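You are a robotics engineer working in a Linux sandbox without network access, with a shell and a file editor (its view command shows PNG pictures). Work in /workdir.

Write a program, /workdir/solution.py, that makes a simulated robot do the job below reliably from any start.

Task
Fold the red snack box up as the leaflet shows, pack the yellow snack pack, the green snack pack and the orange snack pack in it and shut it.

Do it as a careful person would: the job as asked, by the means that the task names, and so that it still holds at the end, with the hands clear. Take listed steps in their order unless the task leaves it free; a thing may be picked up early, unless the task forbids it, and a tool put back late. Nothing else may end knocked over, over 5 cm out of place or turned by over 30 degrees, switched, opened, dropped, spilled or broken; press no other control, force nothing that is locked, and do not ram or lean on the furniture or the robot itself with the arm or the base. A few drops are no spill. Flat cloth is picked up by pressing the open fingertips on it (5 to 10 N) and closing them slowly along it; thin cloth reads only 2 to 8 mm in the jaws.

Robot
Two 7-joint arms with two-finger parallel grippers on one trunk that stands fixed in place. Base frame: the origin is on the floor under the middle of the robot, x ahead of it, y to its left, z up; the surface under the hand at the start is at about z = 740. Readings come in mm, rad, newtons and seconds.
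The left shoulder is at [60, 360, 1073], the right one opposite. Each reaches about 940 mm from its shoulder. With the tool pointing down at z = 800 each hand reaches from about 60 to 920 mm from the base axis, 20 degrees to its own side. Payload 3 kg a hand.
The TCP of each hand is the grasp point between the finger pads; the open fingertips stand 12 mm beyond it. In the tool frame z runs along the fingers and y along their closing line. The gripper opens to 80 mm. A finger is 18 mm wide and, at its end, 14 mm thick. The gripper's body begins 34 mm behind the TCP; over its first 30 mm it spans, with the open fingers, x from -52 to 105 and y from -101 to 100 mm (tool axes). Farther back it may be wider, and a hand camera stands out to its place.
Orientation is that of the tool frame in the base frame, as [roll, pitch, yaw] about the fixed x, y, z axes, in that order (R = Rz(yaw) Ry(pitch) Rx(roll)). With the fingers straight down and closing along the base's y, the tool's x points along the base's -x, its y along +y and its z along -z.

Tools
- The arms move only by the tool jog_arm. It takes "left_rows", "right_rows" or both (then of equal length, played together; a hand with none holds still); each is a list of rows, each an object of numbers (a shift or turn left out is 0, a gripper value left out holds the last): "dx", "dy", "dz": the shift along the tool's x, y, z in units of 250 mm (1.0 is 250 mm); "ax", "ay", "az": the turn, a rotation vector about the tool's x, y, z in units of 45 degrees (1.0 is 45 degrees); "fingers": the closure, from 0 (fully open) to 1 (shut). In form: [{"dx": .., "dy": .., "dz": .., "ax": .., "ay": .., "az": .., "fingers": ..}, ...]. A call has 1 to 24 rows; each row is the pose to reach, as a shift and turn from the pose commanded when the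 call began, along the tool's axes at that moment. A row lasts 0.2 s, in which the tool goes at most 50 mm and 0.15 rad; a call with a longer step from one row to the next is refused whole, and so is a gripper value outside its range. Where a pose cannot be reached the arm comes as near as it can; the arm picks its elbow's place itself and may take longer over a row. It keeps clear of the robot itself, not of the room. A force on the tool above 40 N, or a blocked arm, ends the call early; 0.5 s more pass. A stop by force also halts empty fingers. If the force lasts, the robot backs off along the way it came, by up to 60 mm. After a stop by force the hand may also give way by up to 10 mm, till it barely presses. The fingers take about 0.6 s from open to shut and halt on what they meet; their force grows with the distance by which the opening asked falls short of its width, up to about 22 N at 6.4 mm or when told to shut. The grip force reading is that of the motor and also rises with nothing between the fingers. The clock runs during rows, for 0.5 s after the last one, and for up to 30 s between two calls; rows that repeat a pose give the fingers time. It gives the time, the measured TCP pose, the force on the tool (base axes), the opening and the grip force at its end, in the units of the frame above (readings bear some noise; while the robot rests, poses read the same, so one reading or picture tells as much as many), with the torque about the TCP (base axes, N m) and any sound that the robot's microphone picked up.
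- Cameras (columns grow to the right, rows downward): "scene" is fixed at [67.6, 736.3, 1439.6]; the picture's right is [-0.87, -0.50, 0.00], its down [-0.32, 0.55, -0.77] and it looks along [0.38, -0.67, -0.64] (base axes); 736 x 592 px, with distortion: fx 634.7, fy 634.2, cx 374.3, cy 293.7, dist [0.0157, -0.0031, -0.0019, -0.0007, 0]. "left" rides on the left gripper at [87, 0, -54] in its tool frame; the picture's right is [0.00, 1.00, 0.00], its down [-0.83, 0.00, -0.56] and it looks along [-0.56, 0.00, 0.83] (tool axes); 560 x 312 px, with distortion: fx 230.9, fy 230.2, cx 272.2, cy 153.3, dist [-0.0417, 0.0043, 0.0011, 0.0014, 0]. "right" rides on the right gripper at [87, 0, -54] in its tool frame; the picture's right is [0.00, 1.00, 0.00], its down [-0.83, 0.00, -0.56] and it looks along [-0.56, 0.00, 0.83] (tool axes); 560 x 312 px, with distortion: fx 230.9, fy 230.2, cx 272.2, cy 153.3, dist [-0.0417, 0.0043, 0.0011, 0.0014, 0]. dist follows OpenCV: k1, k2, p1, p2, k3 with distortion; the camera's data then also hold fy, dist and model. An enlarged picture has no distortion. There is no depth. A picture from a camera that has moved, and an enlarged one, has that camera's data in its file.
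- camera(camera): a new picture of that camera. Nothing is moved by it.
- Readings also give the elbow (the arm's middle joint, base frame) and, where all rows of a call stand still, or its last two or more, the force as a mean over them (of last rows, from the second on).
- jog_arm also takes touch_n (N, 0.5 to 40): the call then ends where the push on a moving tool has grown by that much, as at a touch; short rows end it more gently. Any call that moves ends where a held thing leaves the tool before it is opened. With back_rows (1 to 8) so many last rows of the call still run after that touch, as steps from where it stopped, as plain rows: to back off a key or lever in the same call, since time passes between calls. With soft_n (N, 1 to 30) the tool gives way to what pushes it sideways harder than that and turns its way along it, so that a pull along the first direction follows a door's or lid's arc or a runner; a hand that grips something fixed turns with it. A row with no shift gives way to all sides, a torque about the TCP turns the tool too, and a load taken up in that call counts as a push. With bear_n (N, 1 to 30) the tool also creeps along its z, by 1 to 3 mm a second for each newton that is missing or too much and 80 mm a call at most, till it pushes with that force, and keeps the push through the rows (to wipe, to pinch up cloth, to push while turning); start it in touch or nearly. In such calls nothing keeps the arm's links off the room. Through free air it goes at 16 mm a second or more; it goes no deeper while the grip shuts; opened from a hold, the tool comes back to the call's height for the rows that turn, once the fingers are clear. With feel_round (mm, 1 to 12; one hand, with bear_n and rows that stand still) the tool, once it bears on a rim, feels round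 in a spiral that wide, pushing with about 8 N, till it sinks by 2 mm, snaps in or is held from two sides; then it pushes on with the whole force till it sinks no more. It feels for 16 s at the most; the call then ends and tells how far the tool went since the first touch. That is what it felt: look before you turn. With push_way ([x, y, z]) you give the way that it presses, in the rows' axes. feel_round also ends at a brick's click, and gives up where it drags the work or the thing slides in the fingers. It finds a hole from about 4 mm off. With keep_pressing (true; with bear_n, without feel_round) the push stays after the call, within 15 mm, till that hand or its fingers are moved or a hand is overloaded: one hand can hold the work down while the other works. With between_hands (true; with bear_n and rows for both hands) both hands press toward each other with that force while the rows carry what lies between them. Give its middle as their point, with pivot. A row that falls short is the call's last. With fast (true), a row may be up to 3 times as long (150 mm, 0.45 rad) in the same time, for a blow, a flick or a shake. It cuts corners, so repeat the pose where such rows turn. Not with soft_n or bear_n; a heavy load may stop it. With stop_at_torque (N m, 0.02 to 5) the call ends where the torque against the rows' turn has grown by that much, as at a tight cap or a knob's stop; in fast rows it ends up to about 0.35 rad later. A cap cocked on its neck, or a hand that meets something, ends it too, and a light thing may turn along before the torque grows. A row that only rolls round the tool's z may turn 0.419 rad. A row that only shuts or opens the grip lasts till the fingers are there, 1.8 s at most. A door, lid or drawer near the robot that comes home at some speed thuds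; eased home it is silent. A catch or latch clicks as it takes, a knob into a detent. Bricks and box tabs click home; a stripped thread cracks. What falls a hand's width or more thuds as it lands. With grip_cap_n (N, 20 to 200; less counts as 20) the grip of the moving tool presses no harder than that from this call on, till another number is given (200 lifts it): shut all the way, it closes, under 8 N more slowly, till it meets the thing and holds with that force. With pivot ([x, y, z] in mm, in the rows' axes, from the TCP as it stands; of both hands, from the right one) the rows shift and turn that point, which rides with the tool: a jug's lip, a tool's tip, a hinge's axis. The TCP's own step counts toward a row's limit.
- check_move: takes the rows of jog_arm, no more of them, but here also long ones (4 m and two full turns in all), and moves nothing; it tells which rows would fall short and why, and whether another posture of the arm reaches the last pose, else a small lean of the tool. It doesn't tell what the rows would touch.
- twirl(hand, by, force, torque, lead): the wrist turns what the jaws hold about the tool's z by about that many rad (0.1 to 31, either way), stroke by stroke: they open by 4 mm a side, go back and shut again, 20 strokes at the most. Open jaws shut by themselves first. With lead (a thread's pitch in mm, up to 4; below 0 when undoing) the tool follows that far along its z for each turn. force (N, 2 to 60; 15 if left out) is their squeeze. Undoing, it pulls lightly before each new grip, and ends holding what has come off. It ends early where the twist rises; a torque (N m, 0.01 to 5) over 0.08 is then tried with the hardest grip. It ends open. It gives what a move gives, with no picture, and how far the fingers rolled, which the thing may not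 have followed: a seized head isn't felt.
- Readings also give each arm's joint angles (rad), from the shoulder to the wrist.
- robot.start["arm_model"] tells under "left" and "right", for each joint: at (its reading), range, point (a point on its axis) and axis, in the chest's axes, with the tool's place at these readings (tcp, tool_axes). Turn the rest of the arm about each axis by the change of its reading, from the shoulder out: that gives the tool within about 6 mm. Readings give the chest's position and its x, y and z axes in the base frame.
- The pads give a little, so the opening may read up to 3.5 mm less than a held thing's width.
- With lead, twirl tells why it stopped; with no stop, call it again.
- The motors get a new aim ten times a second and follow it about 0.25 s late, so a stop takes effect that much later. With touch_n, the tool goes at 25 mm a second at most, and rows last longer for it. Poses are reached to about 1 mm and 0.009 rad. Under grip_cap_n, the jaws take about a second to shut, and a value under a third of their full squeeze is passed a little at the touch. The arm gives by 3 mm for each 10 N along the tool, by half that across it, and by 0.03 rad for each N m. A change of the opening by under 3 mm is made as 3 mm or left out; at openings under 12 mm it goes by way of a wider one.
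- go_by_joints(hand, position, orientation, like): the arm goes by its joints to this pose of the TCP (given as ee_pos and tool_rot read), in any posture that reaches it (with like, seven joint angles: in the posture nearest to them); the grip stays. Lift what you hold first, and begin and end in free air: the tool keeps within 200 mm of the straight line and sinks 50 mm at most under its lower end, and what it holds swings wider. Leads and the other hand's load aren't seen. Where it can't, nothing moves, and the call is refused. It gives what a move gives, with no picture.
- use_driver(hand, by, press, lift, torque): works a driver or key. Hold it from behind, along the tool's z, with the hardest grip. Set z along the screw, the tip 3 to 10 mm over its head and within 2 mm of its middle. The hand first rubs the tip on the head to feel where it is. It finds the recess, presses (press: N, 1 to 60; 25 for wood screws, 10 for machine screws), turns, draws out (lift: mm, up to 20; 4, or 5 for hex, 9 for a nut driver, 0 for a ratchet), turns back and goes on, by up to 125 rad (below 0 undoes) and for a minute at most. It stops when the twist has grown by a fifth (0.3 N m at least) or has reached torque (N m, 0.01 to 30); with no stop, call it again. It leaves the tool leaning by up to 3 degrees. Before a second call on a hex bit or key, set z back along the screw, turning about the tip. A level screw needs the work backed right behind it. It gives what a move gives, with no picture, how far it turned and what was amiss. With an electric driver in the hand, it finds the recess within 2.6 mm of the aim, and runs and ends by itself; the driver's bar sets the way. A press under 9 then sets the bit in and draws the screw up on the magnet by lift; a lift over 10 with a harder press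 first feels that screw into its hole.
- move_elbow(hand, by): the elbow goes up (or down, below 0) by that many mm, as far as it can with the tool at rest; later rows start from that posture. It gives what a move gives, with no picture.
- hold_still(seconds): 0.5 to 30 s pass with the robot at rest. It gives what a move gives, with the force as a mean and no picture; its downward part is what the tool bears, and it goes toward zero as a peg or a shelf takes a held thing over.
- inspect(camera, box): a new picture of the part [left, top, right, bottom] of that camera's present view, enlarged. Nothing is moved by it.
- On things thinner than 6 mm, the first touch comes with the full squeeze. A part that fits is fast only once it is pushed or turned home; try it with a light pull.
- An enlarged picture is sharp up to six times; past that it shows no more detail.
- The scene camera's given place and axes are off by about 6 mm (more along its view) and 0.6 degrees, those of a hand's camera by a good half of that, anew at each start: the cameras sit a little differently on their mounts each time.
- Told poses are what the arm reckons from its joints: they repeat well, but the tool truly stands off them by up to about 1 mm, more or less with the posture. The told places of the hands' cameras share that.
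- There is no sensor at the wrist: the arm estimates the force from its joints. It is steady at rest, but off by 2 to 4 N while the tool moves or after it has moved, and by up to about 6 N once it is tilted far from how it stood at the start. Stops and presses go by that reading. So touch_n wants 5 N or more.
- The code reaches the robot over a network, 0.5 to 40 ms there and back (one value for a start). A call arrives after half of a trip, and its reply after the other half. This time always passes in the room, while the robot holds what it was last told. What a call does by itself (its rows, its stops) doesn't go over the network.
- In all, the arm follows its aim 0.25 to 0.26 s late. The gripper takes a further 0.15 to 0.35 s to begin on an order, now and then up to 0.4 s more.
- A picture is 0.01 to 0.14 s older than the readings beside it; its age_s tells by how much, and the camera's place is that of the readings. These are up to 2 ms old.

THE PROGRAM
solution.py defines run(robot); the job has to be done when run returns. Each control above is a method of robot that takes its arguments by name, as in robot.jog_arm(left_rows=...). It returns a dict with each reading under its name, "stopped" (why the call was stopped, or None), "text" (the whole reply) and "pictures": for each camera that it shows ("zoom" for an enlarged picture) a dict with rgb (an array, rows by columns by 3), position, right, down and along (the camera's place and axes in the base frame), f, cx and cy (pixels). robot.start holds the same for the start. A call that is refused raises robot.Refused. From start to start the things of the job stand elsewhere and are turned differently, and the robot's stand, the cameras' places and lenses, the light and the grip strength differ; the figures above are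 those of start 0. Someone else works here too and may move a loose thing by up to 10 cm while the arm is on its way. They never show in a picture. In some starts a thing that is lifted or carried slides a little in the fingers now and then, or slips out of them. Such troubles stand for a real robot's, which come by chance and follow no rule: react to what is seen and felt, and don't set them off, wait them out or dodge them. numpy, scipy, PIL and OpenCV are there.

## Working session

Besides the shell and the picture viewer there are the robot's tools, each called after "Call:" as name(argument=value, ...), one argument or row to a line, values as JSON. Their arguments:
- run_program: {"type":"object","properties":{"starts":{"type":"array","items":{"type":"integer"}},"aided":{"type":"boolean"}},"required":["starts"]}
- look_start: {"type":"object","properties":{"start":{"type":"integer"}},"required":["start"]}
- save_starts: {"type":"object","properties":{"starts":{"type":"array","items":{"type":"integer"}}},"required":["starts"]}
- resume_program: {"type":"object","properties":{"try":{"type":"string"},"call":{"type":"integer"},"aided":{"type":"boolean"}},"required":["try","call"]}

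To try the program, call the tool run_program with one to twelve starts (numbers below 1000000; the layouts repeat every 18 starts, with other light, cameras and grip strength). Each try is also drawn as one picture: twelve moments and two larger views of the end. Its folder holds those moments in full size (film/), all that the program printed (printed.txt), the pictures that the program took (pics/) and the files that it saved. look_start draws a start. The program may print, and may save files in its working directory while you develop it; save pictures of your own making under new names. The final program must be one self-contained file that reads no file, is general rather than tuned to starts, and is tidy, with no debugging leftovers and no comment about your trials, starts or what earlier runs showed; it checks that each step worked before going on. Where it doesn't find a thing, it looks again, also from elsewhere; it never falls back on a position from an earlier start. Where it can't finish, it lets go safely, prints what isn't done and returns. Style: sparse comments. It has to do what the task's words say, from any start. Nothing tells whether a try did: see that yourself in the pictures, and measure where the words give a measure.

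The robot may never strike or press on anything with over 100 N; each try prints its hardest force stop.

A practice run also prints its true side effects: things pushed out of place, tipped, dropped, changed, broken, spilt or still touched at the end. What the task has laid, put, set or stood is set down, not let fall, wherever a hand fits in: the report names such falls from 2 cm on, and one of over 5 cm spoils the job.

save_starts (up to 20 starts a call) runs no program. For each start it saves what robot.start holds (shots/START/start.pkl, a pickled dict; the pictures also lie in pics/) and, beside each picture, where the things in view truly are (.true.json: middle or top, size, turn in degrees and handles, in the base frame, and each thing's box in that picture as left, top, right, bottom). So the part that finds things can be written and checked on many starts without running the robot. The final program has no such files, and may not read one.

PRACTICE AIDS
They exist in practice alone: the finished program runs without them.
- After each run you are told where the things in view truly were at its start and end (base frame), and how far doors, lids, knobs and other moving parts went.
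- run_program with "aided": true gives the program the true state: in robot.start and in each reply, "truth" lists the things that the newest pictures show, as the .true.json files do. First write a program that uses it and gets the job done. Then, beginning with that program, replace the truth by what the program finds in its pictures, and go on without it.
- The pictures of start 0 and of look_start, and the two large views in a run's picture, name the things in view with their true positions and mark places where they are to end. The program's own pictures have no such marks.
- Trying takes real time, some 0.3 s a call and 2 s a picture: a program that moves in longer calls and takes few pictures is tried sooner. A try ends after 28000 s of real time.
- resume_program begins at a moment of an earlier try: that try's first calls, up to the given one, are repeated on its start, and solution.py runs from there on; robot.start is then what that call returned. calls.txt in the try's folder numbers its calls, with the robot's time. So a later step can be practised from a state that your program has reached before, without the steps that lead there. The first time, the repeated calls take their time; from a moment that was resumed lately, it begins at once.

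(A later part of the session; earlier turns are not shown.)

```bash
cd /workdir; ls; ls runs | tail -20
```

```text
__pycache__
dev
pics
runs
shots
solution.py
start0
068_start20
068_start23
069_start16
070_start108
070_start109
070_start110
070_start111
070_start112
070_start113
071_start108
072_start109
073_start109
073_start111
074_start109
075_start114
075_start115
075_start116
075_start117
075_start118
075_start119
063: starts 2,3,6,7 shut OK (2: final look failed); 1: box not found at start; 5: push pack out of reach. to fix: see log.txt of 063
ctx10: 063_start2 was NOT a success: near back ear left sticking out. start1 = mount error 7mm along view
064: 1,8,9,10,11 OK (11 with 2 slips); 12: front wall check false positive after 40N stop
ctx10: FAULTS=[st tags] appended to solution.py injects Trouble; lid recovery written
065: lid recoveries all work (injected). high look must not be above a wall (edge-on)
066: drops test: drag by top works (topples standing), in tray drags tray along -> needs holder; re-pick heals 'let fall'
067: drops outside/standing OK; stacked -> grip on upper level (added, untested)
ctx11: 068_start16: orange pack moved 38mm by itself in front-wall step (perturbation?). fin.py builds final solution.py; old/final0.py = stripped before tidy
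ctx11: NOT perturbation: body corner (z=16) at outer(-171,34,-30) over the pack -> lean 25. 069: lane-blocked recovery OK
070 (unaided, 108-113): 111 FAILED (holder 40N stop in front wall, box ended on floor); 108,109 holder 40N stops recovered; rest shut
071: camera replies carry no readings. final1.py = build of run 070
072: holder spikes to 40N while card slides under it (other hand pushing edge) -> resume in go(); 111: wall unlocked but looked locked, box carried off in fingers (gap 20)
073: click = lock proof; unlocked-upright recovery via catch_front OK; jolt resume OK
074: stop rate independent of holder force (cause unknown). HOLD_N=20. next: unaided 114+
```

```bash
cd /workdir; sed -n 1,420p solution.py
```

```text
"""Folds the snack box, packs it and shuts it.

Places on the box are (u, v, z) in mm from the middle of its base: u away from the robot,
v towards the lid, z up from the board. Angles are in degrees.
"""
from contextlib import suppress

import cv2
import numpy as np
from scipy.ndimage import map_coordinates
from scipy.optimize import least_squares
from scipy.spatial.transform import Rotation as Rot

Z = np.array([0.0, 0.0, 1.0])
DOWN = np.diag([-1.0, 1.0, -1.0])
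HANDS = ("left", "right")
MID_YAW = {"left": -80.0, "right": 80.0}
SHOULDER = {"left": (60, 360), "right": (60, -360)}
TIP = np.array([0.0, 0.0, 12.0])
HOLD_N = 20


def vec(*a):
    return np.array(a, float)


def turn(axis, deg):
    axis = np.asarray(axis, float)
    return Rot.from_rotvec(axis / np.linalg.norm(axis) * np.radians(deg)).as_matrix()


def cs(deg):
    return np.cos(np.radians(deg)), np.sin(np.radians(deg))


def wrap(deg, mid=0.0, period=360.0):
    return (deg - mid + period / 2) % period - period / 2 + mid


def attitude(yaw, lean=(0, 0)):
    """Fingers down, turned by yaw, the wrist leaning by `lean` degrees towards x and y."""
    return Rot.from_rotvec(np.radians([-lean[1], lean[0], 0])).as_matrix() @ turn(Z, yaw) @ DOWN


def yaw_lean(R, hand):
    up = -R[:, 2]
    s = np.hypot(up[0], up[1])
    lean = up[:2] / max(s, 1e-9) * np.degrees(np.arctan2(s, up[2]))
    M = Rot.from_rotvec(np.radians([lean[1], -lean[0], 0])).as_matrix() @ R @ DOWN
    return vec(wrap(np.degrees(np.arctan2(M[1, 0], M[0, 0])), MID_YAW[hand]), *lean)


def apart(a, b):
    return np.linalg.norm(a[0] - b[0]) + 100 * np.linalg.norm(a[1] - b[1])


class Frame:
    """A level frame in the room."""

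    def __init__(self, origin, yaw):
        self.o, self.yaw, self.R = np.array(origin, float), float(yaw), turn(Z, yaw)

    def world(self, p):
        return self.o + np.asarray(p, float) @ self.R.T

    def local(self, p):
        return (np.asarray(p, float) - self.o) @ self.R

    def sub(self, origin, yaw):
        return Frame(self.world(origin), self.yaw + yaw)

    def pose(self, p, yaw=0, lean=(0, 0), gap=None, tip=TIP):
        """The tool pose that puts the tool's point `tip` at p."""
        R = self.R @ attitude(yaw, lean)
        return self.world(p) - R @ np.asarray(tip, float), R, gap


ROOM = Frame((0, 0, 0), 0)
PARK = {"left": ROOM.pose((430, 510, 1000), -60), "right": ROOM.pose((440, -360, 1000), 60)}


class Trouble(Exception):
    """A step that did not go as it should."""


class Bot:
    """Moves the hands through poses (place, turn, gap between the fingers)."""

    def __init__(self, robot):
        self.robot = robot
        self.now = dict(robot.start)
        self.cmd = {h: self.pose(h) for h in HANDS}
        self.mounts = {h: np.zeros(6) for h in HANDS}
        self.holder = None
        self.clicked = False

    def call(self, tool, **args):
        try:
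            self.now.update(getattr(self.robot, tool)(**args))
        except self.robot.Refused as why:
            raise Trouble(f"{tool} was refused: {why}") from None
        self.clicked |= "click" in self.now["text"].partition("heard")[2]

    def pose(self, h):
        return np.array(self.now[h + "_ee_pos"], float), Rot.from_euler("xyz", self.now[h + "_tool_rot"]).as_matrix()

    def point(self, h, tip=TIP):
        p, R = self.pose(h)
        return p + R @ np.asarray(tip, float)

    def opening(self, h):
        return self.now[h + "_opening"]

    def sync(self, h):
        self.cmd[h] = self.pose(h)

    def rows(self, h, poses):
        p0, R0 = self.cmd[h]
        out = []
        for p, R, gap in poses:
            shift = R0.T @ (p - p0) / 250
            spin = Rot.from_matrix(R0.T @ R).as_rotvec() / (np.pi / 4)
            row = dict(zip(("dx", "dy", "dz", "ax", "ay", "az"), map(float, (*shift, *spin))))
            if gap is not None:
                row["fingers"] = float(np.clip(1 - gap / 80, 0, 1))
            out.append(row)
        return out

    def path(self, h, way, step):
        p0, R0 = self.cmd[h]
        a0 = yaw_lean(R0, h)
        out = []
        for p, R, gap in way:
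            a = yaw_lean(R, h)
            n = int(max(1, np.ceil(np.linalg.norm(p - p0) / step), np.ceil(np.linalg.norm(a - a0) / 7.5)))
            for k in np.arange(1, n + 1) / n:
                ak = a0 + (a - a0) * k
                out.append((p0 + (p - p0) * k, attitude(ak[0], ak[1:]), gap))
            p0, a0 = p, a
        return out

    def go(self, ways, step=40.0, carry=False, **opts):
        """Plays each hand's way; tells whether a touch ended it."""
        paths = {h: self.path(h, w, step) for h, w in ways.items()}
        n = max(len(v) for v in paths.values())
        paths = {h: v + [v[-1]] * (n - len(v)) for h, v in paths.items()}
        holder = None if self.holder in ways else self.holder
        i = jolts = 0
        while i < n:
            part = {h: v[i:i + 24] for h, v in paths.items()}
            self.call("jog_arm", **{h + "_rows": self.rows(h, v) for h, v in part.items()}, **opts)
            stop = self.now["stopped"] or ""
            if not stop and "out of reach" not in self.now["text"]:
                self.cmd.update({h: v[-1][:2] for h, v in part.items()})
                i += 24
                continue
            for h in paths:
                self.sync(h)
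            if holder and "limit" in stop:
                # Any stop by force ends the push of the hand that holds the card down.
                self.bear(holder, HOLD_N, keep_pressing=True)
            lost, jolted = "held thing left" in stop, "limit" in stop and f"({holder} hand)" in stop
            jolts += jolted
            if lost and not carry or jolted and jolts <= 3:
                i += max(1, min(int(np.argmin([apart(pose, self.cmd[h]) for pose in v])) for h, v in part.items()))
            elif stop and "touch_n" in opts and not (lost or jolted):
                return True
            else:
                raise Trouble(stop or "out of reach")
        return False

    def move(self, h, way, step=40.0, **opts):
        return self.go({h: way}, step, **opts)

    def shifted(self, h, by=0, gap=None):
        return self.cmd[h][0] + np.asarray(by, float), self.cmd[h][1], gap

    def shift(self, h, by, step=40.0, gap=None, **opts):
        return self.move(h, [self.shifted(h, by, gap)], step, **opts)

    def grip(self, h, gap):
        self.move(h, [self.shifted(h, gap=gap)] * 3)
        return self.opening(h)

    def ease_grip(self, h, force):
        """Lessens the squeeze of shut fingers."""
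        full = max(self.now[h + "_grasp_force"], force)
        self.grip(h, self.opening(h) - 6.4 * force / full)

    def touch(self, h, depth, force=6):
        return self.shift(h, -depth * Z, 1.0, touch_n=force)

    def bear(self, h, force, rows=5, **opts):
        self.move(h, [self.shifted(h)] * rows, bear_n=force, push_way=list(self.cmd[h][1].T @ -Z), **opts)

    def release(self, h, height=70):
        """Lifts a hand off what it bears on; bearing has moved its commanded pose."""
        if h == self.holder:
            self.holder = None
        self.move(h, [self.shifted(h, 12 * Z), self.shifted(h, height * Z)])
        self.sync(h)

    def wait(self, seconds):
        self.call("hold_still", seconds=seconds)

    def swing(self, h, pose, out=0.0):
        """Goes by the joints, to a posture with the elbow over the line from the shoulder to the wrist,
        or leaning `out` (rad): that turns the bulge of the forearm away from the other arm."""
        p, R, _ = pose
        x, y = (p - 210 * R[:, 2])[:2] - SHOULDER[h]
        sense = -1 if h == "left" else 1
        bearing = np.arctan2(y, x)
        like = vec(sense * bearing, 0.2, 0, 2.3, 0, 0.7, sense * (bearing - np.radians(yaw_lean(R, h)[0])))
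        if out:
            twist = np.interp(np.hypot(x, y), (330, 450, 600), (2.1, 1.5, 0.8))
            like += (-twist, out - 0.2, twist, 0.2, -1.3 * out, 0, 0.9 * out)
        orientation = Rot.from_matrix(R).as_euler("xyz")
        self.call("go_by_joints", hand=h, position=list(p), orientation=list(orientation), like=list(like))
        self.sync(h)

    def fly(self, h, pose, out=0.0):
        """Goes to a pose high over the table and opens the fingers."""
        if apart(self.cmd[h], pose) > 10:
            p = self.cmd[h][0]
            if p[2] < 890:
                onward = vec(*(pose[0] - p)[:2] / 3, 930 - p[2])
                self.move(h, [self.shifted(h, max(0, 850 - p[2]) * Z), self.shifted(h, onward)])
            self.swing(h, pose, out)
            if self.opening(h) < 78:
                self.grip(h, 80)

    def park(self, h):
        self.fly(h, PARK[h])

    def look(self, h):
        self.call("camera", camera=h)
        return View(h, self.now["pictures"][h], self.pose(h), self.opening(h), self.mounts[h])


# ---------------------------------------------------------------- seeing

LENS = vec(87, 0, -54)
FINGER = ((-5, 16), (19, 16), (-5, -40), (40, -40))
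FINE = 3
TABLE = 740
BOARD = (340, 760, 12)
PACK = (120, 42, 20)
PACKS = ("yellow", "green", "orange")


def mirrored(half):
    return half + [(-u, v) for u, v in half[::-1]]


# name: (parent, a point on the hinge, the way from the hinge, outline when flat)
PANELS = {
    "base": (None, (0, 0), (0, 1), mirrored([(86.5, -91.3), (86.5, 91.8)])),
    "front": ("base", (0, -91.3), (0, -1), mirrored([(87, -140), (87, -91.3)])),
    "rim": ("front", (0, -140), (0, -1), mirrored([(82.5, -147), (82.5, -140)])),
    "inner": ("rim", (0, -147), (0, -1),
              mirrored([(30, -194), (31, -196.5), (62, -196.5), (63, -194), (80, -194), (82.5, -147)])),
    "back": ("base", (0, 91.8), (0, 1), mirrored([(86, 91.8), (86, 140.8)])),
    "lid": ("back", (0, 140.8), (0, 1), mirrored([(82, 140.8), (82, 313.8)])),
    "flap": ("lid", (0, 313.8), (0, 1), mirrored([(76, 313.8), (65, 353)])),
}
# Panels that there are two of, as they lie at the far end.
TWINS = {
    "side": ("base", (86.5, 0), (1, 0), [(86.5, -90), (135, -90), (135, 90), (86.5, 90)]),
    "front ear": ("side", (0, -88.3), (0, -1), [(89, -148), (123, -148), (132.5, -129), (132.5, -88.3), (89, -88.3)]),
    "back ear": ("side", (0, 88.5), (0, 1), [(89, 144), (123, 144), (132.5, 125), (132.5, 88.5), (89, 88.5)]),
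    "wing": ("lid", (82, 0), (1, 0),
             [(82, 147), (89, 148), (97, 153), (105, 162), (113, 175), (122, 192), (122, 290), (82, 307)]),
}
END = {-1: "near", 1: "far"}
PANELS.update({f"{end} {name}": (f"{end} {parent}" if parent in TWINS else parent, *(vec(su, 1) * p for p in shape))
               for su, end in END.items() for name, (parent, *shape) in TWINS.items()})


def beads(corners, step=5.0):
    """Points along a closed outline, its corners among them."""
    a = np.array(corners, float)
    edges = zip(a, np.roll(a, -1, 0))
    return np.vstack([np.linspace(p, q, int(np.linalg.norm(q - p) / step) + 1, endpoint=False) for p, q in edges])


RIMS = {name: beads(panel[3]) for name, panel in PANELS.items()}


def box_faces(state, eye):
    """The outline, in the room, of the face that each panel turns to the eye."""
    placed = {None: (turn(Z, state["yaw"]), vec(state["x"], state["y"], state["z"] + 1.5))}
    faces = []
    for name, (parent, hinge, way, _) in PANELS.items():
        R, t = placed[parent]
        if state.get(name):
            bent, hinge = turn((way[1], -way[0], 0), state[name]), vec(*hinge, 0)
            R, t = R @ bent, t + R @ (hinge - bent @ hinge)
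        placed[name] = R, t
        faces.append(RIMS[name] @ R[:, :2].T + t + 1.5 * R[:, 2] * np.sign((eye - t) @ R[:, 2]))
    return faces


def signed_distance(mask):
    mask = mask.astype(np.uint8)
    depth = cv2.distanceTransform(mask, cv2.DIST_L2, 5) - cv2.distanceTransform(1 - mask, cv2.DIST_L2, 5)
    return (depth - 0.5 * np.sign(depth)) / FINE


def solid(mask):
    """The mask with its slits and holes filled."""
    disc = cv2.getStructuringElement(cv2.MORPH_ELLIPSE, (4 * FINE + 1,) * 2)
    mask = cv2.morphologyEx(mask.astype(np.uint8), cv2.MORPH_CLOSE, disc)
    return cv2.drawContours(mask, cv2.findContours(mask, cv2.RETR_EXTERNAL, cv2.CHAIN_APPROX_SIMPLE)[0], -1, 1, -1)


def sample(image, px):
    return map_coordinates(image, px.T[::-1], order=1, mode="nearest")


class View:
    """A hand camera's picture; mount is that camera's error (mm and degrees, in its own axes)."""

    def __init__(self, hand, picture, tool, gap, mount):
        self.hand, self.c, self.mount = hand, picture, mount
        self.axes = np.array([picture[k] for k in ("right", "down", "along")], float).T
        rgb = cv2.GaussianBlur(picture["rgb"].astype(np.float32), (0, 0), 0.6)
        self.rgb = cv2.resize(rgb, None, fx=FINE, fy=FINE, interpolation=cv2.INTER_LINEAR)
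        self.clear = np.zeros(self.rgb.shape[:2], np.uint8)
        self.clear[3 * FINE:-3 * FINE, 3 * FINE:-3 * FINE] = 1
        for s in (-1, 1):
            finger = np.array([(x, s * (gap / 2 + y), z) for x in (-15, 15) for y, z in FINGER])
            corners = self.pixels(tool[0] + finger @ tool[1].T, np.zeros(6))
            cv2.fillConvexPoly(self.clear, cv2.convexHull(corners.astype(np.int32)), 0)
        r, g, b = cv2.split(self.rgb)
        self.redness = (r - g - np.abs(g - b)) / (r + 10)
        self.red = solid(self.redness > 0.27)
        self.depth = signed_distance(self.red)

    def eye(self, mount=None):
        mount = self.mount if mount is None else mount
        twist = Rot.from_rotvec(np.radians(mount[3:])).as_matrix()
        return self.c["position"] + self.axes @ mount[:3], self.axes @ twist

    def pixels(self, points, mount=None):
        eye, axes = self.eye(mount)
        p = (points - eye) @ axes
        x, y = np.clip(p[:, :2] / np.maximum(p[:, 2:], 1), -2, 2).T
        k1, k2, p1, p2, k3 = self.c["dist"]
        rr = x * x + y * y
        k = 1 + rr * (k1 + rr * (k2 + rr * k3))
        u = self.c["cx"] + self.c["f"] * (x * k + 2 * p1 * x * y + p2 * (rr + 2 * x * x))
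        v = self.c["cy"] + self.c["fy"] * (y * k + 2 * p2 * x * y + p1 * (rr + 2 * y * y))
        return (np.c_[u, v] + 0.5) * FINE - 0.5

    def draw(self, faces, mount=None):
        mask = np.zeros_like(self.clear)
        for face in faces:
            cv2.fillPoly(mask, [np.round(self.pixels(face, mount) * 16).astype(np.int32)], 1, shift=4)
        return mask

    def mismatch(self, state):
        drawn = self.draw(box_faces(state, self.eye()[0]))
        return np.count_nonzero((drawn ^ self.red) & self.clear)

    def chart(self, image, centre, reach, cell):
        """The image laid on the level square around centre; NaN where that is hidden."""
        s = np.arange(-(reach // cell), reach // cell + 1) * cell
        px = self.pixels(centre + np.stack(np.meshgrid(s, s, [0], indexing="ij"), -1).reshape(-1, 3))
        return np.where(sample(self.clear, px) > 0, sample(image.astype(np.float32), px), np.nan).reshape(len(s), -1)

    def colours(self):
        """Masks of the board and of each pack, told apart by how their colours differ from the board's."""
        hue, rich, bright = cv2.split(cv2.cvtColor(self.rgb / 255, cv2.COLOR_RGB2HSV))
        wood = (hue > 27) & (hue < 45) & (rich > 0.28) & (rich < 0.62)
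        hue0, rich0 = (np.median(hue[wood]), np.median(rich[wood])) if wood.mean() > 0.02 else (36, 0.45)
        return {"board": (hue < 65) & (rich > 0.62 * rich0) | (self.red > 0),
                "yellow": (hue > hue0 + 7) & (hue < 66) & (rich > 0.9 * rich0),
                "green": (hue > 66) & (hue < 150) & (rich > 0.29) & (bright > 0.13),
                "orange": (hue > 13) & (hue < hue0 - 5) & (rich > 1.1 * rich0)}


def aim(target, far, yaw, lean):
    """The pose from which a hand's camera sees the target, clear of the fingers."""
    R = attitude(yaw, lean)
    return target - R @ (LENS + far * vec(-0.44, 0, 0.9)), R, 80


def find_rectangle(chart, centre, cell, size, yaws):
    """The frame of the rectangle that stands out best from its surroundings, and by how much."""
    k = int((np.hypot(*size) / 2 + 15) / cell)
    x, y = np.mgrid[-k:k + 1, -k:k + 1] * cell
    best = -1, None
    for yaw in yaws:
        c, s = cs(yaw)
        out = np.maximum(np.abs(c * x + s * y) - size[0] / 2, np.abs(c * y - s * x) - size[1] / 2)
        inside = np.clip(0.5 - out / cell, 0, 1)
        ring = np.clip(0.5 - (out - 10) / cell, 0, 1) - inside
        score = cv2.filter2D(chart, -1, inside / inside.sum() - ring / ring.sum(), borderType=cv2.BORDER_CONSTANT)
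        if score.max() > best[0]:
            at = (np.unravel_index(score.argmax(), score.shape) - vec(*score.shape) // 2) * cell
            best = score.max(), Frame(centre + vec(*at, 0), yaw)
    return best


def find_board(views, centre):
    charts = np.ma.masked_invalid([view.chart(view.colours()["board"], centre, 640, 4) for view in views])
    return find_rectangle(charts.mean(0).filled(0.5) - 0.5, centre, 4, BOARD[:2], np.arange(-12, 12.1, 0.5))


def areas(mask):
    """For each cell, the size of the patch that it belongs to."""
    _, patches, stats, _ = cv2.connectedComponentsWithStats(mask, connectivity=4)
    return stats[patches, cv2.CC_STAT_AREA]


def bounds(points):
    """The middle, the length and width, and the yaw of the smallest rectangle around level points."""
    a, b, c, _ = cv2.boxPoints(cv2.minAreaRect(points[:, :2].astype(np.float32)))
    short, long = sorted((b - a, c - b), key=np.linalg.norm)
    return (a + c) / 2, np.linalg.norm([long, short], axis=1), np.degrees(np.arctan2(long[1], long[0]))
```

```bash
cd /workdir; sed -n 420,860p solution.py
```

```text
    return (a + c) / 2, np.linalg.norm([long, short], axis=1), np.degrees(np.arctan2(long[1], long[0]))


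def find_pack(view, name, centre, reach):
    """The pack's frame, on the level of centre, or None; and how well it is seen: 1 for its whole outline."""
    cell, middle = 1.5, centre + PACK[2] / 2 * Z
    raw = (view.chart(view.colours()[name], middle, reach, cell) > 0.5).astype(np.uint8)
    # Fill in the print, then drop the fringes of edges between other colours, and what is too large.
    body = cv2.morphologyEx(raw, cv2.MORPH_CLOSE, np.ones((3, 3)))
    body[areas(1 - body) < 3500 / cell ** 2] = 1
    body = cv2.morphologyEx(body, cv2.MORPH_OPEN, np.ones((5, 5)))
    body[areas(body) > 11000 / cell ** 2] = 0
    contrast, rough = find_rectangle((body + (body | raw)) / 2, centre, cell, PACK[:2], range(0, 180, 6))
    if contrast < 0.27:
        return None, 0
    eye = view.eye()[0]
    for mask in (body, cv2.morphologyEx(body | raw, cv2.MORPH_OPEN, np.ones((2, 2)))):
        spots = np.insert((np.argwhere(mask) - len(mask) // 2) * cell + centre[:2], 2, 0, axis=1)
        spots = spots[(np.abs(rough.local(spots)[:, :2]) < (85, 34)).all(1)]
        if len(spots) * cell ** 2 > 2500:
            at, size, yaw = bounds(spots)
            corners = Frame((*at, middle[2]), yaw).world((np.indices((2, 2, 2)).reshape(3, -1).T - 0.5) * PACK)
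            cast, due, _ = bounds(eye + (corners - eye) * (middle[2] - eye[2]) / (corners[:, 2:] - eye[2]))
            if (np.abs(size - due) < (9, 7)).all():
                return Frame((*(2 * at - cast), centre[2]), yaw), 1
    return rough, min(contrast, 0.99)


def fit_box(views, state, free, tune=()):
    """Fits the named values of the box's state, and the mounts of the cameras in `tune`, to the red outline.
    Returns the state and the share of its outline that is really there."""
    state = dict(state)
    mounts = {view.hand: view.mount for view in views}
    x = np.concatenate([[state.get(name, 0.0) for name in free]] + [mounts[h] for h in tune])
    expected = np.concatenate([x[:len(free)], np.zeros(6 * len(tune))])
    leeway = np.concatenate([np.full(len(free), 20), np.tile([4, 4, 4, 0.4, 0.4, 0.4], len(tune))])

    def outline(x):
        state.update(zip(free, x))
        mounts.update(zip(tune, x[len(free):].reshape(-1, 6)))
        return [box_faces(state, view.eye(mounts[view.hand])[0]) for view in views]

    def misses(x, keep):
        off = [sample(view.depth, view.pixels(np.vstack(faces)[k], mounts[view.hand]))
               for view, faces, k in zip(views, outline(x), keep)]
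        return np.concatenate(off + [(x - expected) / leeway])

    for scale in (6, 2, 0.7):
        keep = []
        for view, faces in zip(views, outline(x)):
            px = view.pixels(np.vstack(faces), mounts[view.hand])
            drawn = signed_distance(solid(view.draw(faces, mounts[view.hand])))
            keep.append((sample(drawn, px) < 0.45) & (sample(view.clear, px) > 0))
        if sum(k.sum() for k in keep) < 40:
            return state, 0.0
        x = x - 1 + least_squares(lambda d: misses(x + d - 1, keep), np.ones(len(x)),
                                  diff_step=0.02, loss="cauchy", f_scale=scale, max_nfev=30).x
    share = float(np.mean(np.abs(misses(x, keep)[:-len(x)]) < 2))
    for view in views:
        view.mount[:] = mounts[view.hand]
    return state, share


def search_box(view, state, panels):
    """Rough values for a box that isn't as expected."""
    def middle(mask):
        chart = view.chart(mask, vec(state["x"], state["y"], state["z"]), 520, 4) > 0.5
        sizes = areas(chart.astype(np.uint8)) * chart
        return np.argwhere(sizes == sizes.max()).mean(0) * 4

    for _ in range(3):
        x, y = (state["x"], state["y"]) + middle(view.red) - middle(view.draw(box_faces(state, view.eye()[0])))
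        state = {**state, "x": x, "y": y}
    steps = {"yaw": 4, "x": 6, "y": 6, **dict.fromkeys(panels, 16)}
    for shrink in (1, 1, 2, 4):
        for name, step in steps.items():
            tries = [{**state, name: state.get(name, 0) + k * step / shrink} for k in sorted(range(-7, 8), key=abs)]
            costs = np.array([view.mismatch(t) for t in tries])
            state = tries[np.argmax(costs <= 1.03 * costs.min())]
    return state


def ear_angle(view, state, name):
    """An ear that sticks out shows in the outline; one that stands over red card, by its brown top edge.
    None where the view shows neither."""
    angle = min((90, -30, -45, -15), key=lambda a: view.mismatch({**state, name: a}))
    if angle < 0:
        return angle
    u, v = np.abs(RIMS[name]).T
    top, angles = (u > 132) & (v > 97), np.arange(0, 141, 2)
    edges = [box_faces({**state, name: a}, view.eye()[0])[list(PANELS).index(name)][top] for a in angles]
    redness = np.array([sample(view.redness, view.pixels(edge)).mean() for edge in edges])
    dip = np.minimum(redness[:-10], redness[10:]) - redness[5:-5]
    return angles[5 + dip.argmax()] + 3 if dip.max() > 0.06 else None


# ---------------------------------------------------------------- folding

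CORNER = vec(-9, -14, 12)
SQUARE = {"left": -90, "right": 90}
FRONT_U = -12


def land(b, h, pose):
    """Sets the fingertips on the card."""
    p, R, gap = pose
    b.move(h, [(p + 70 * Z, R, gap), (p + 7 * Z, R, gap)])
    if not b.touch(h, 16, 7):
        raise Trouble("no card under the fingers")


def hold(b, h, pose, out=0.0):
    b.fly(h, (pose[0] + 140 * Z, *pose[1:]), out)
    land(b, h, pose)
    b.bear(h, HOLD_N, keep_pressing=True)
    b.holder = h


def hold_lid(b, F):
    hold(b, "left", F.pose((0, 290, 3), -90, (0, 18), 80))


def feel_board(b, F):
    """The height of the board under the blank."""
    land(b, "left", F.pose((0, 0, 3), gap=80))
    level = b.point("left")[2] - 3
    b.release("left")
    return level


def drag_blank(b, way):
    """Draws the blank through the frames in `way`."""
    land(b, "left", way[0].pose((0, 30, 3), gap=80))
    b.bear("left", 15)
    z = way[0].local(b.cmd["left"][0])[2] - TIP[2]
    b.move("left", [G.pose((0, 30, z)) for G in way], 10, bear_n=15)
    b.release("left")


def fold_panel(b, h, H, width, top, side=0):
    """Folds a panel to `top` and lets it spring back. H lies on its hinge, with x away from the panel."""
    spin = 90 if top > 130 else 0

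    def at(x, z, a=0, most=20):
        yaw, lean = 90 - spin * np.interp(a, (55, 115), (0, 1)), np.interp(a, (22, 50), (0, most))
        return H.pose((x, 9, z), yaw, (-lean, side), 0, CORNER)

    def arc(a):
        c, s = cs(a)
        back = np.interp(a, (20, 45, 70, 90, 130), (-4, -2, 1.5, 1.5, 0))
        m, n = cs(np.interp(a, (22, 50, 70, 180), (90, 70, 70, 180)))
        return at(-width * c + 9 * m - back * n, max(floor + 2, 1.5 + width * s - 9 * n - back * m), a)

    b.move(h, [at(-width - 8, 70), at(-width - 8, 6)])
    b.touch(h, 10)
    floor = H.local(b.point(h, CORNER))[2]
    # Friction lifts the edge; it stays high enough for the finger to get under it.
    b.move(h, [at(-width - 6, floor + 0.3), at(5 - width, floor + 0.3)], 2.5)
    angles = (3, 6, 10, 15, 20, 26, 32, 38, 44, 50, 56)
    b.move(h, [at((5 - width) * cs(a)[0], floor + (width - 5) * cs(a)[1]) for a in angles])
    b.move(h, [at(-width - 8, 0.75 * width), at(-width - 8, floor + 2)], 12)
    b.move(h, [arc(a) for a in range(18, 56, 5)], 5)
    b.move(h, [arc(58 + (top - 58) * cs(a)[1]) for a in range(0, 91, 3)])
    b.wait(3 if spin else 2)
    if spin:
        away = [at(-14, 42, 115, 12), at(-18, 100, 115, np.interp(H.o[0], (320, 460), (6, 16)))]
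        b.move(h, [arc(a) for a in np.linspace(top, 115, 5)] + away, 12)
    else:
        b.move(h, [arc(a) for a in np.linspace(top, 70, 6)] + [at(-36, 30, 70), at(-50, 70, 70)], 12)


def fold_lengthwise(b, F, su, v, hinge, width, top=168):
    """Stands up a side or a wing, while the other hand holds the card down across from it."""
    out = np.interp(F.world((0, v, 0))[1], (130, 240), (0.5, 0.25))
    if su < 0:
        h = "right"
        hold(b, "left", F.pose((hinge - 37, v, 5), -180, (20, 0), 80), out=out)
        b.move(h, [F.pose((-hinge - width - 30, v - 60, 110), 90, gap=0)])
    else:
        h = "left"
        b.fly(h, F.pose((140, v + 110, 130), -90), out)
        hold(b, "right", F.pose((41 - hinge, v, 5), 0, (-15, 0), 80))
    fold_panel(b, h, F.sub((su * hinge, v, 0), 90 + su * 90), width, top)
    b.release(b.holder)


def fold_ear(b, h, F, su, sv, start, top=160):
    """Turns the ear at the corner su, sv inwards between the finger pads."""
    def at(a, gap, z=25.5):
        r = np.interp(a, (60, 120), (40, 52 if sv < 0 else 49))
        along = vec(-su * cs(a)[1], sv * cs(a)[0])
        lean = vec(2 if su > 0 else np.interp(a, (30, 80), (4, -2)), 0)
        if h == "right" and sv > 0:
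            lean -= along * np.interp(a, (40, 90), (7, 0))
        return F.pose((*(vec(su * (86.5 + z / 30), sv * 88.4) + r * along), z), SQUARE[h] + su * sv * a, lean, gap)

    start, gap = (max(start, -12), 76) if start < 30 else (start, 30)
    b.move(h, [at(start, gap, 75), at(start, gap)], 20)
    b.grip(h, 6)
    b.move(h, [at(a, 6) for a in np.linspace(start, top, 27)])
    b.wait(4)
    b.move(h, [at(a, 6) for a in np.linspace(top, 100, 10)])
    b.move(h, [at(100, 36)])
    b.move(h, [at(100, 36, 85)])


def square_side(b, h, F, su):
    def at(u, z):
        return F.pose((su * (u + 14), 50 if h == "left" else -20, z), SQUARE[h], gap=0)

    b.move(h, [at(106, 85), at(106, 38), at(85.5, 38)], 15)
    b.move(h, [at(106, 38), at(106, 90)], 25)


def fold_ears(b, h, F, corners):
    ready = F.pose((corners[0][0] * 100, corners[0][1] * 130, 130), SQUARE[h], gap=40)
    if h == "right":
        hold_lid(b, F)
        b.move(h, [ready])
    else:
        b.fly(h, ready, out=0.3)
        hold(b, "right", F.pose((0, -170, 3), 90, (0, -15), 80))
    for su, sv, start in corners:
        fold_ear(b, h, F, su, sv, start)
        if sv > 0:
            square_side(b, h, F, su)
    b.release(b.holder)


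def roll_front(b, F):
    """Lifts the front wall and rolls the inner wall over the ears."""
    h = "right"

    def outer(v, z, lean=0, gap=0):
        return F.pose((FRONT_U, v, z), 0, (0, lean), gap, (0, gap / 2 + 14, 12))

    def arc(a, r, gap=0):
        return outer(-91.3 - r * cs(a)[0], floor + r * cs(a)[1], -min(30, a), gap)

    b.move(h, [outer(-202, 110), outer(-202, 32)])
    if b.move(h, [outer(-202, 6)], 4, touch_n=8):
        raise Trouble("something lies right before the blank")
    b.touch(h, 12)
    floor = F.local(b.point(h))[2]
    # As with the sides, friction lifts the edge till it stays high enough to get under.
    b.move(h, [outer(-200, floor + 0.3), outer(-190, floor + 0.1)], 2.5)
    angles = (2, 4, 7, 10, 14, 18, 22, 26, 30, 35, 40, 44, 48, 52, 52)
    b.move(h, [arc(a, np.interp(a, (0, 25, 35, 52), (98.7, 99.5, 98, 88))) for a in angles])
    b.move(h, [outer(-205, 45, -20), outer(-205, 8)], 12)
    b.move(h, [outer(-193, 11, -10), outer(-183, 21, -20), outer(-171, 34, -25), outer(-164, 43, -27)], 4)
    b.move(h, [arc(a, 84) for a in range(35, 56, 5)])
    b.move(h, [b.shifted(h, gap=60)] * 2)
    b.move(h, [arc(a, 83, 60) for a in (76, 80, 85, 90)])
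    for v, z, gap in ((-80, 80, 60), (-69, 74, 60), (-62, 67, 50), (-56, 62, 43), (-50, 58, 38)):
        b.move(h, [outer(v, z, -30, gap)], 7)


def catch_front(b, F):
    """Takes up a front wall that isn't locked but has its inner wall already rolled."""
    def at(a, r, lean=35, gap=50):
        return F.pose((FRONT_U, -92.8 - r * cs(a)[0], r * cs(a)[1]), 0, (0, -lean), gap, (0, -gap / 2, 12))

    b.move("right", [at(65, 130), at(50, 75)])
    b.move("right", [at(42, 40)], 5)
    b.move("right", [at(a, 38, 35 - (a - 45) / 6, 50 - (a - 45) / 5) for a in range(45, 91, 5)])


def tuck_front(b, F):
    """Brings the inner wall down, pinches it upright and presses its tabs home with the palm."""
    h = "right"
    for z, lean, gap in ((30, 27, 38), (26, 22, 38), (20, 14, 34), (13, 8, 31), (6, 0, 31), (9, 0, 31)):
        b.move(h, [F.pose((FRONT_U, -92.8, z), 0, (0, -lean), gap, (0, -gap / 2, 12))], 4)
    for _ in range(6):
        # Rocking takes the tabs' weight off the base.
        v = -94 + max(b.opening(h) - 6, 9) / 2
        b.move(h, [F.pose((FRONT_U, v, 10), 0, (0, -lean), 0) for lean in (0, 0, 0, 2, 4, 6, 8, 10, 10, 6, 3, 0, 0)])
        if b.opening(h) < 10.2:
            break
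    if not 6 < b.opening(h) < 10.2:
        raise Trouble("the inner wall isn't upright between the fingers")
    if not b.clicked:
        b.move(h, [F.pose((FRONT_U, -89.5, 9.5))])
        b.ease_grip(h, 15)
        for force in (19, 29):
            b.bear(h, force, 10)
            if b.clicked:
                break
        b.shift(h, force / 3 * Z)
    b.grip(h, 60)
    b.release(h, 80)


def fold_front(b, F, rolled):
    b.clicked = False
    hold(b, "left", F.pose((15, 130, 3), -180, gap=80), out=0.45)
    (catch_front if rolled else roll_front)(b, F)
    tuck_front(b, F)
    b.release("left", 100)


def seat_front(b, F):
    h = "right"
    b.park("left")
    for u in (-46, 46):
        b.move(h, [F.pose((u, -83, z), 90, gap=0) for z in (100, 58)])
        b.touch(h, 10, 7)
        b.bear(h, 15, 8)
        b.release(h, 50)


def crease_flap(b, F, top=130):
    b.move("left", [F.pose((20, 420, 120), 0, (12, 0), 0)])
    hold(b, "right", F.pose((0, 172, 3), 90, (0, -10), 50, (9, 0, 12)))
    fold_panel(b, "left", F.sub((1, 313.8, 0), -90), 39.2, top, 12)
    b.release("right", 110)


def pinch_front(b, F, u=0):
    b.move("right", [F.pose((u, -88, z), gap=22) for z in (110, 60)])
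    b.move("right", [F.pose((u, -88, 26), gap=22)], 15)
    if not 5 < b.grip("right", 0) < 13:
        raise Trouble("the front wall isn't between the fingers")


def free_front(b):
    b.grip("right", 20)
    b.move("right", [b.shifted("right", z * Z, gap) for z, gap in ((8, 20), (8, 80), (8, 80), (8, 80), (40, 80))])


def draw_tray(b, F, G):
    b.park("left")
    pinch_front(b, F)
    b.move("right", [G.pose((0, -88, 26.3))], 15)
    free_front(b)


# ---------------------------------------------------------------- packing

PACK_RIM = np.insert(beads(mirrored([(60, -21), (60, 21)])), 2, 0, axis=1)
# The tray's walls, thickened by the slant of the fingers; the back is open between the ears.
TRAY_RIM = np.array([(u, v, 0) for half in (76, 87, 98)
                     for u, v in beads(mirrored([(half, -half - 1), (half, half + 1)])) if v < 0 or abs(u) > 27])


def plan_grip(P, obstacles):
    """The fingers' room, the place along the pack, as near its middle as they have room, and their gap."""
    x, y, _ = P.local(obstacles).T
    grips = [(0, 72)] + [(at, 54) for at in (0, -16, 16, -32, 32, -48, 48)]
    rooms = [min(5, np.maximum(np.abs(x - at) - 9, np.abs(y) - gap / 2 - 14).min()) for at, gap in grips]
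    return max(rooms), *grips[np.argmax(rooms)]


def grip_pack(b, P, offset, gap, floor):
    """Reaches down to `floor` at most; tells whether the pack is held."""
    h = "right"

    def over(z):
        return P.pose((offset, 0, z), wrap(P.yaw, 90, 180) - P.yaw, gap=gap)

    b.move(h, [over(90), over(55)], 30)
    if not b.move(h, [over(9)], 4, touch_n=8):
        b.touch(h, 11 - floor, 7)
    low = P.local(b.point(h))[2] < 30
    b.shift(h, 4 * Z)
    if low and 39.3 < b.grip(h, 38) < 46:
        return True
    b.grip(h, gap)
    b.shift(h, 70 * Z)
    return False


def draw_pack(b, P, side, F):
    """Draws a pack sideways with the fingertips on its top; one that stands on edge falls flat."""
    h = "right"
    hold_lid(b, F)
    b.move(h, [P.pose((0, 3 * side, z), wrap(P.yaw + 90, 90, 180) - P.yaw, gap=0) for z in (110, 80)])
    if b.touch(h, 74):
        b.move(h, [b.shifted(h, 40 * side * P.R[:, 1])], 4, bear_n=5)
    b.release(h)
    b.release("left")


def carry_pack(b, P, offset, F, v):
    """Sets the pack, taken at P, down across the tray at v."""
    h, yaw = "right", wrap(P.yaw, 90, 180)
    end = 180 * round(yaw / 180)
    u = offset * cs(end + P.yaw - yaw)[0]
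    way = [P.pose((offset, 0, 72), yaw - P.yaw)] + [F.pose((u, v, z), end) for z in (72, 30)]
    try:
        b.move(h, way, 25, carry=True)
    finally:
        if b.opening(h) > 39.3:
            b.touch(h, F.local(b.point(h))[2] - 2)
    b.grip(h, 50)
    b.shift(h, 70 * Z, 20)


def push_pack(b, F, v, goal):
    """Pushes the pack at v towards the front wall."""
    def at(v, z):
        return F.pose((0, v + 35, z), gap=0)

    b.move("right", [at(v + 7, 110), at(v + 7, 30)])
    if b.move("right", [at(v + 7, 10)], 3, touch_n=8):
        raise Trouble("no room behind the pack")
    b.move("right", [at(goal, 10), at(goal + 5, 10)], 8)
    b.shift("right", 80 * Z)


# ---------------------------------------------------------------- shutting

LID_U = 43


def on_lid(wall, lid, s, out=0.0):
    """(v, z) of the point s along the lid from its hinge and `out` off its middle plane."""
    c, n = cs(wall + lid)
    return vec(91.8, 1.5) + 49 * vec(*cs(wall)) + s * vec(c, n) + out * vec(n, -c)


def bend(a):
    """The back wall's and the lid's angles when the lid is pushed up to a."""
    wall = min(90, a - min(a / 2, 9))
    return wall, a - wall


def raised(state):
    """By how much the lid's end is raised about the back wall's hinge."""
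    v, z = on_lid(state.get("back", 0), state.get("lid", 0), 173) - (91.8, 1.5)
    return max(0, wrap(np.degrees(np.arctan2(z, v)), 90))


def lid_finger(F, a, off=0.0):
    """The left hand, open, with its rear finger under the end of the lid, which is raised by a."""
    lean = np.interp(a, (15, 25, 60, 112, 135, 155, 180), (55, 62, 62, 62, 66, 53, 24))
    s = np.interp(a, (55, 100), (158, 146))
    if lean > 180 - a:
        return F.pose((LID_U, *on_lid(*bend(a), s - 14, 1.5)), 0, (0, lean), 80, (0, 54, 12))
    p = on_lid(*bend(a), 174.5, 1.5) - (174.5 - s) * vec(*cs(max(a, 90 - lean))) + off * vec(*cs(-lean))
    return F.pose((LID_U, *p), 0, (0, lean), 80, (0, 40, 12))
```

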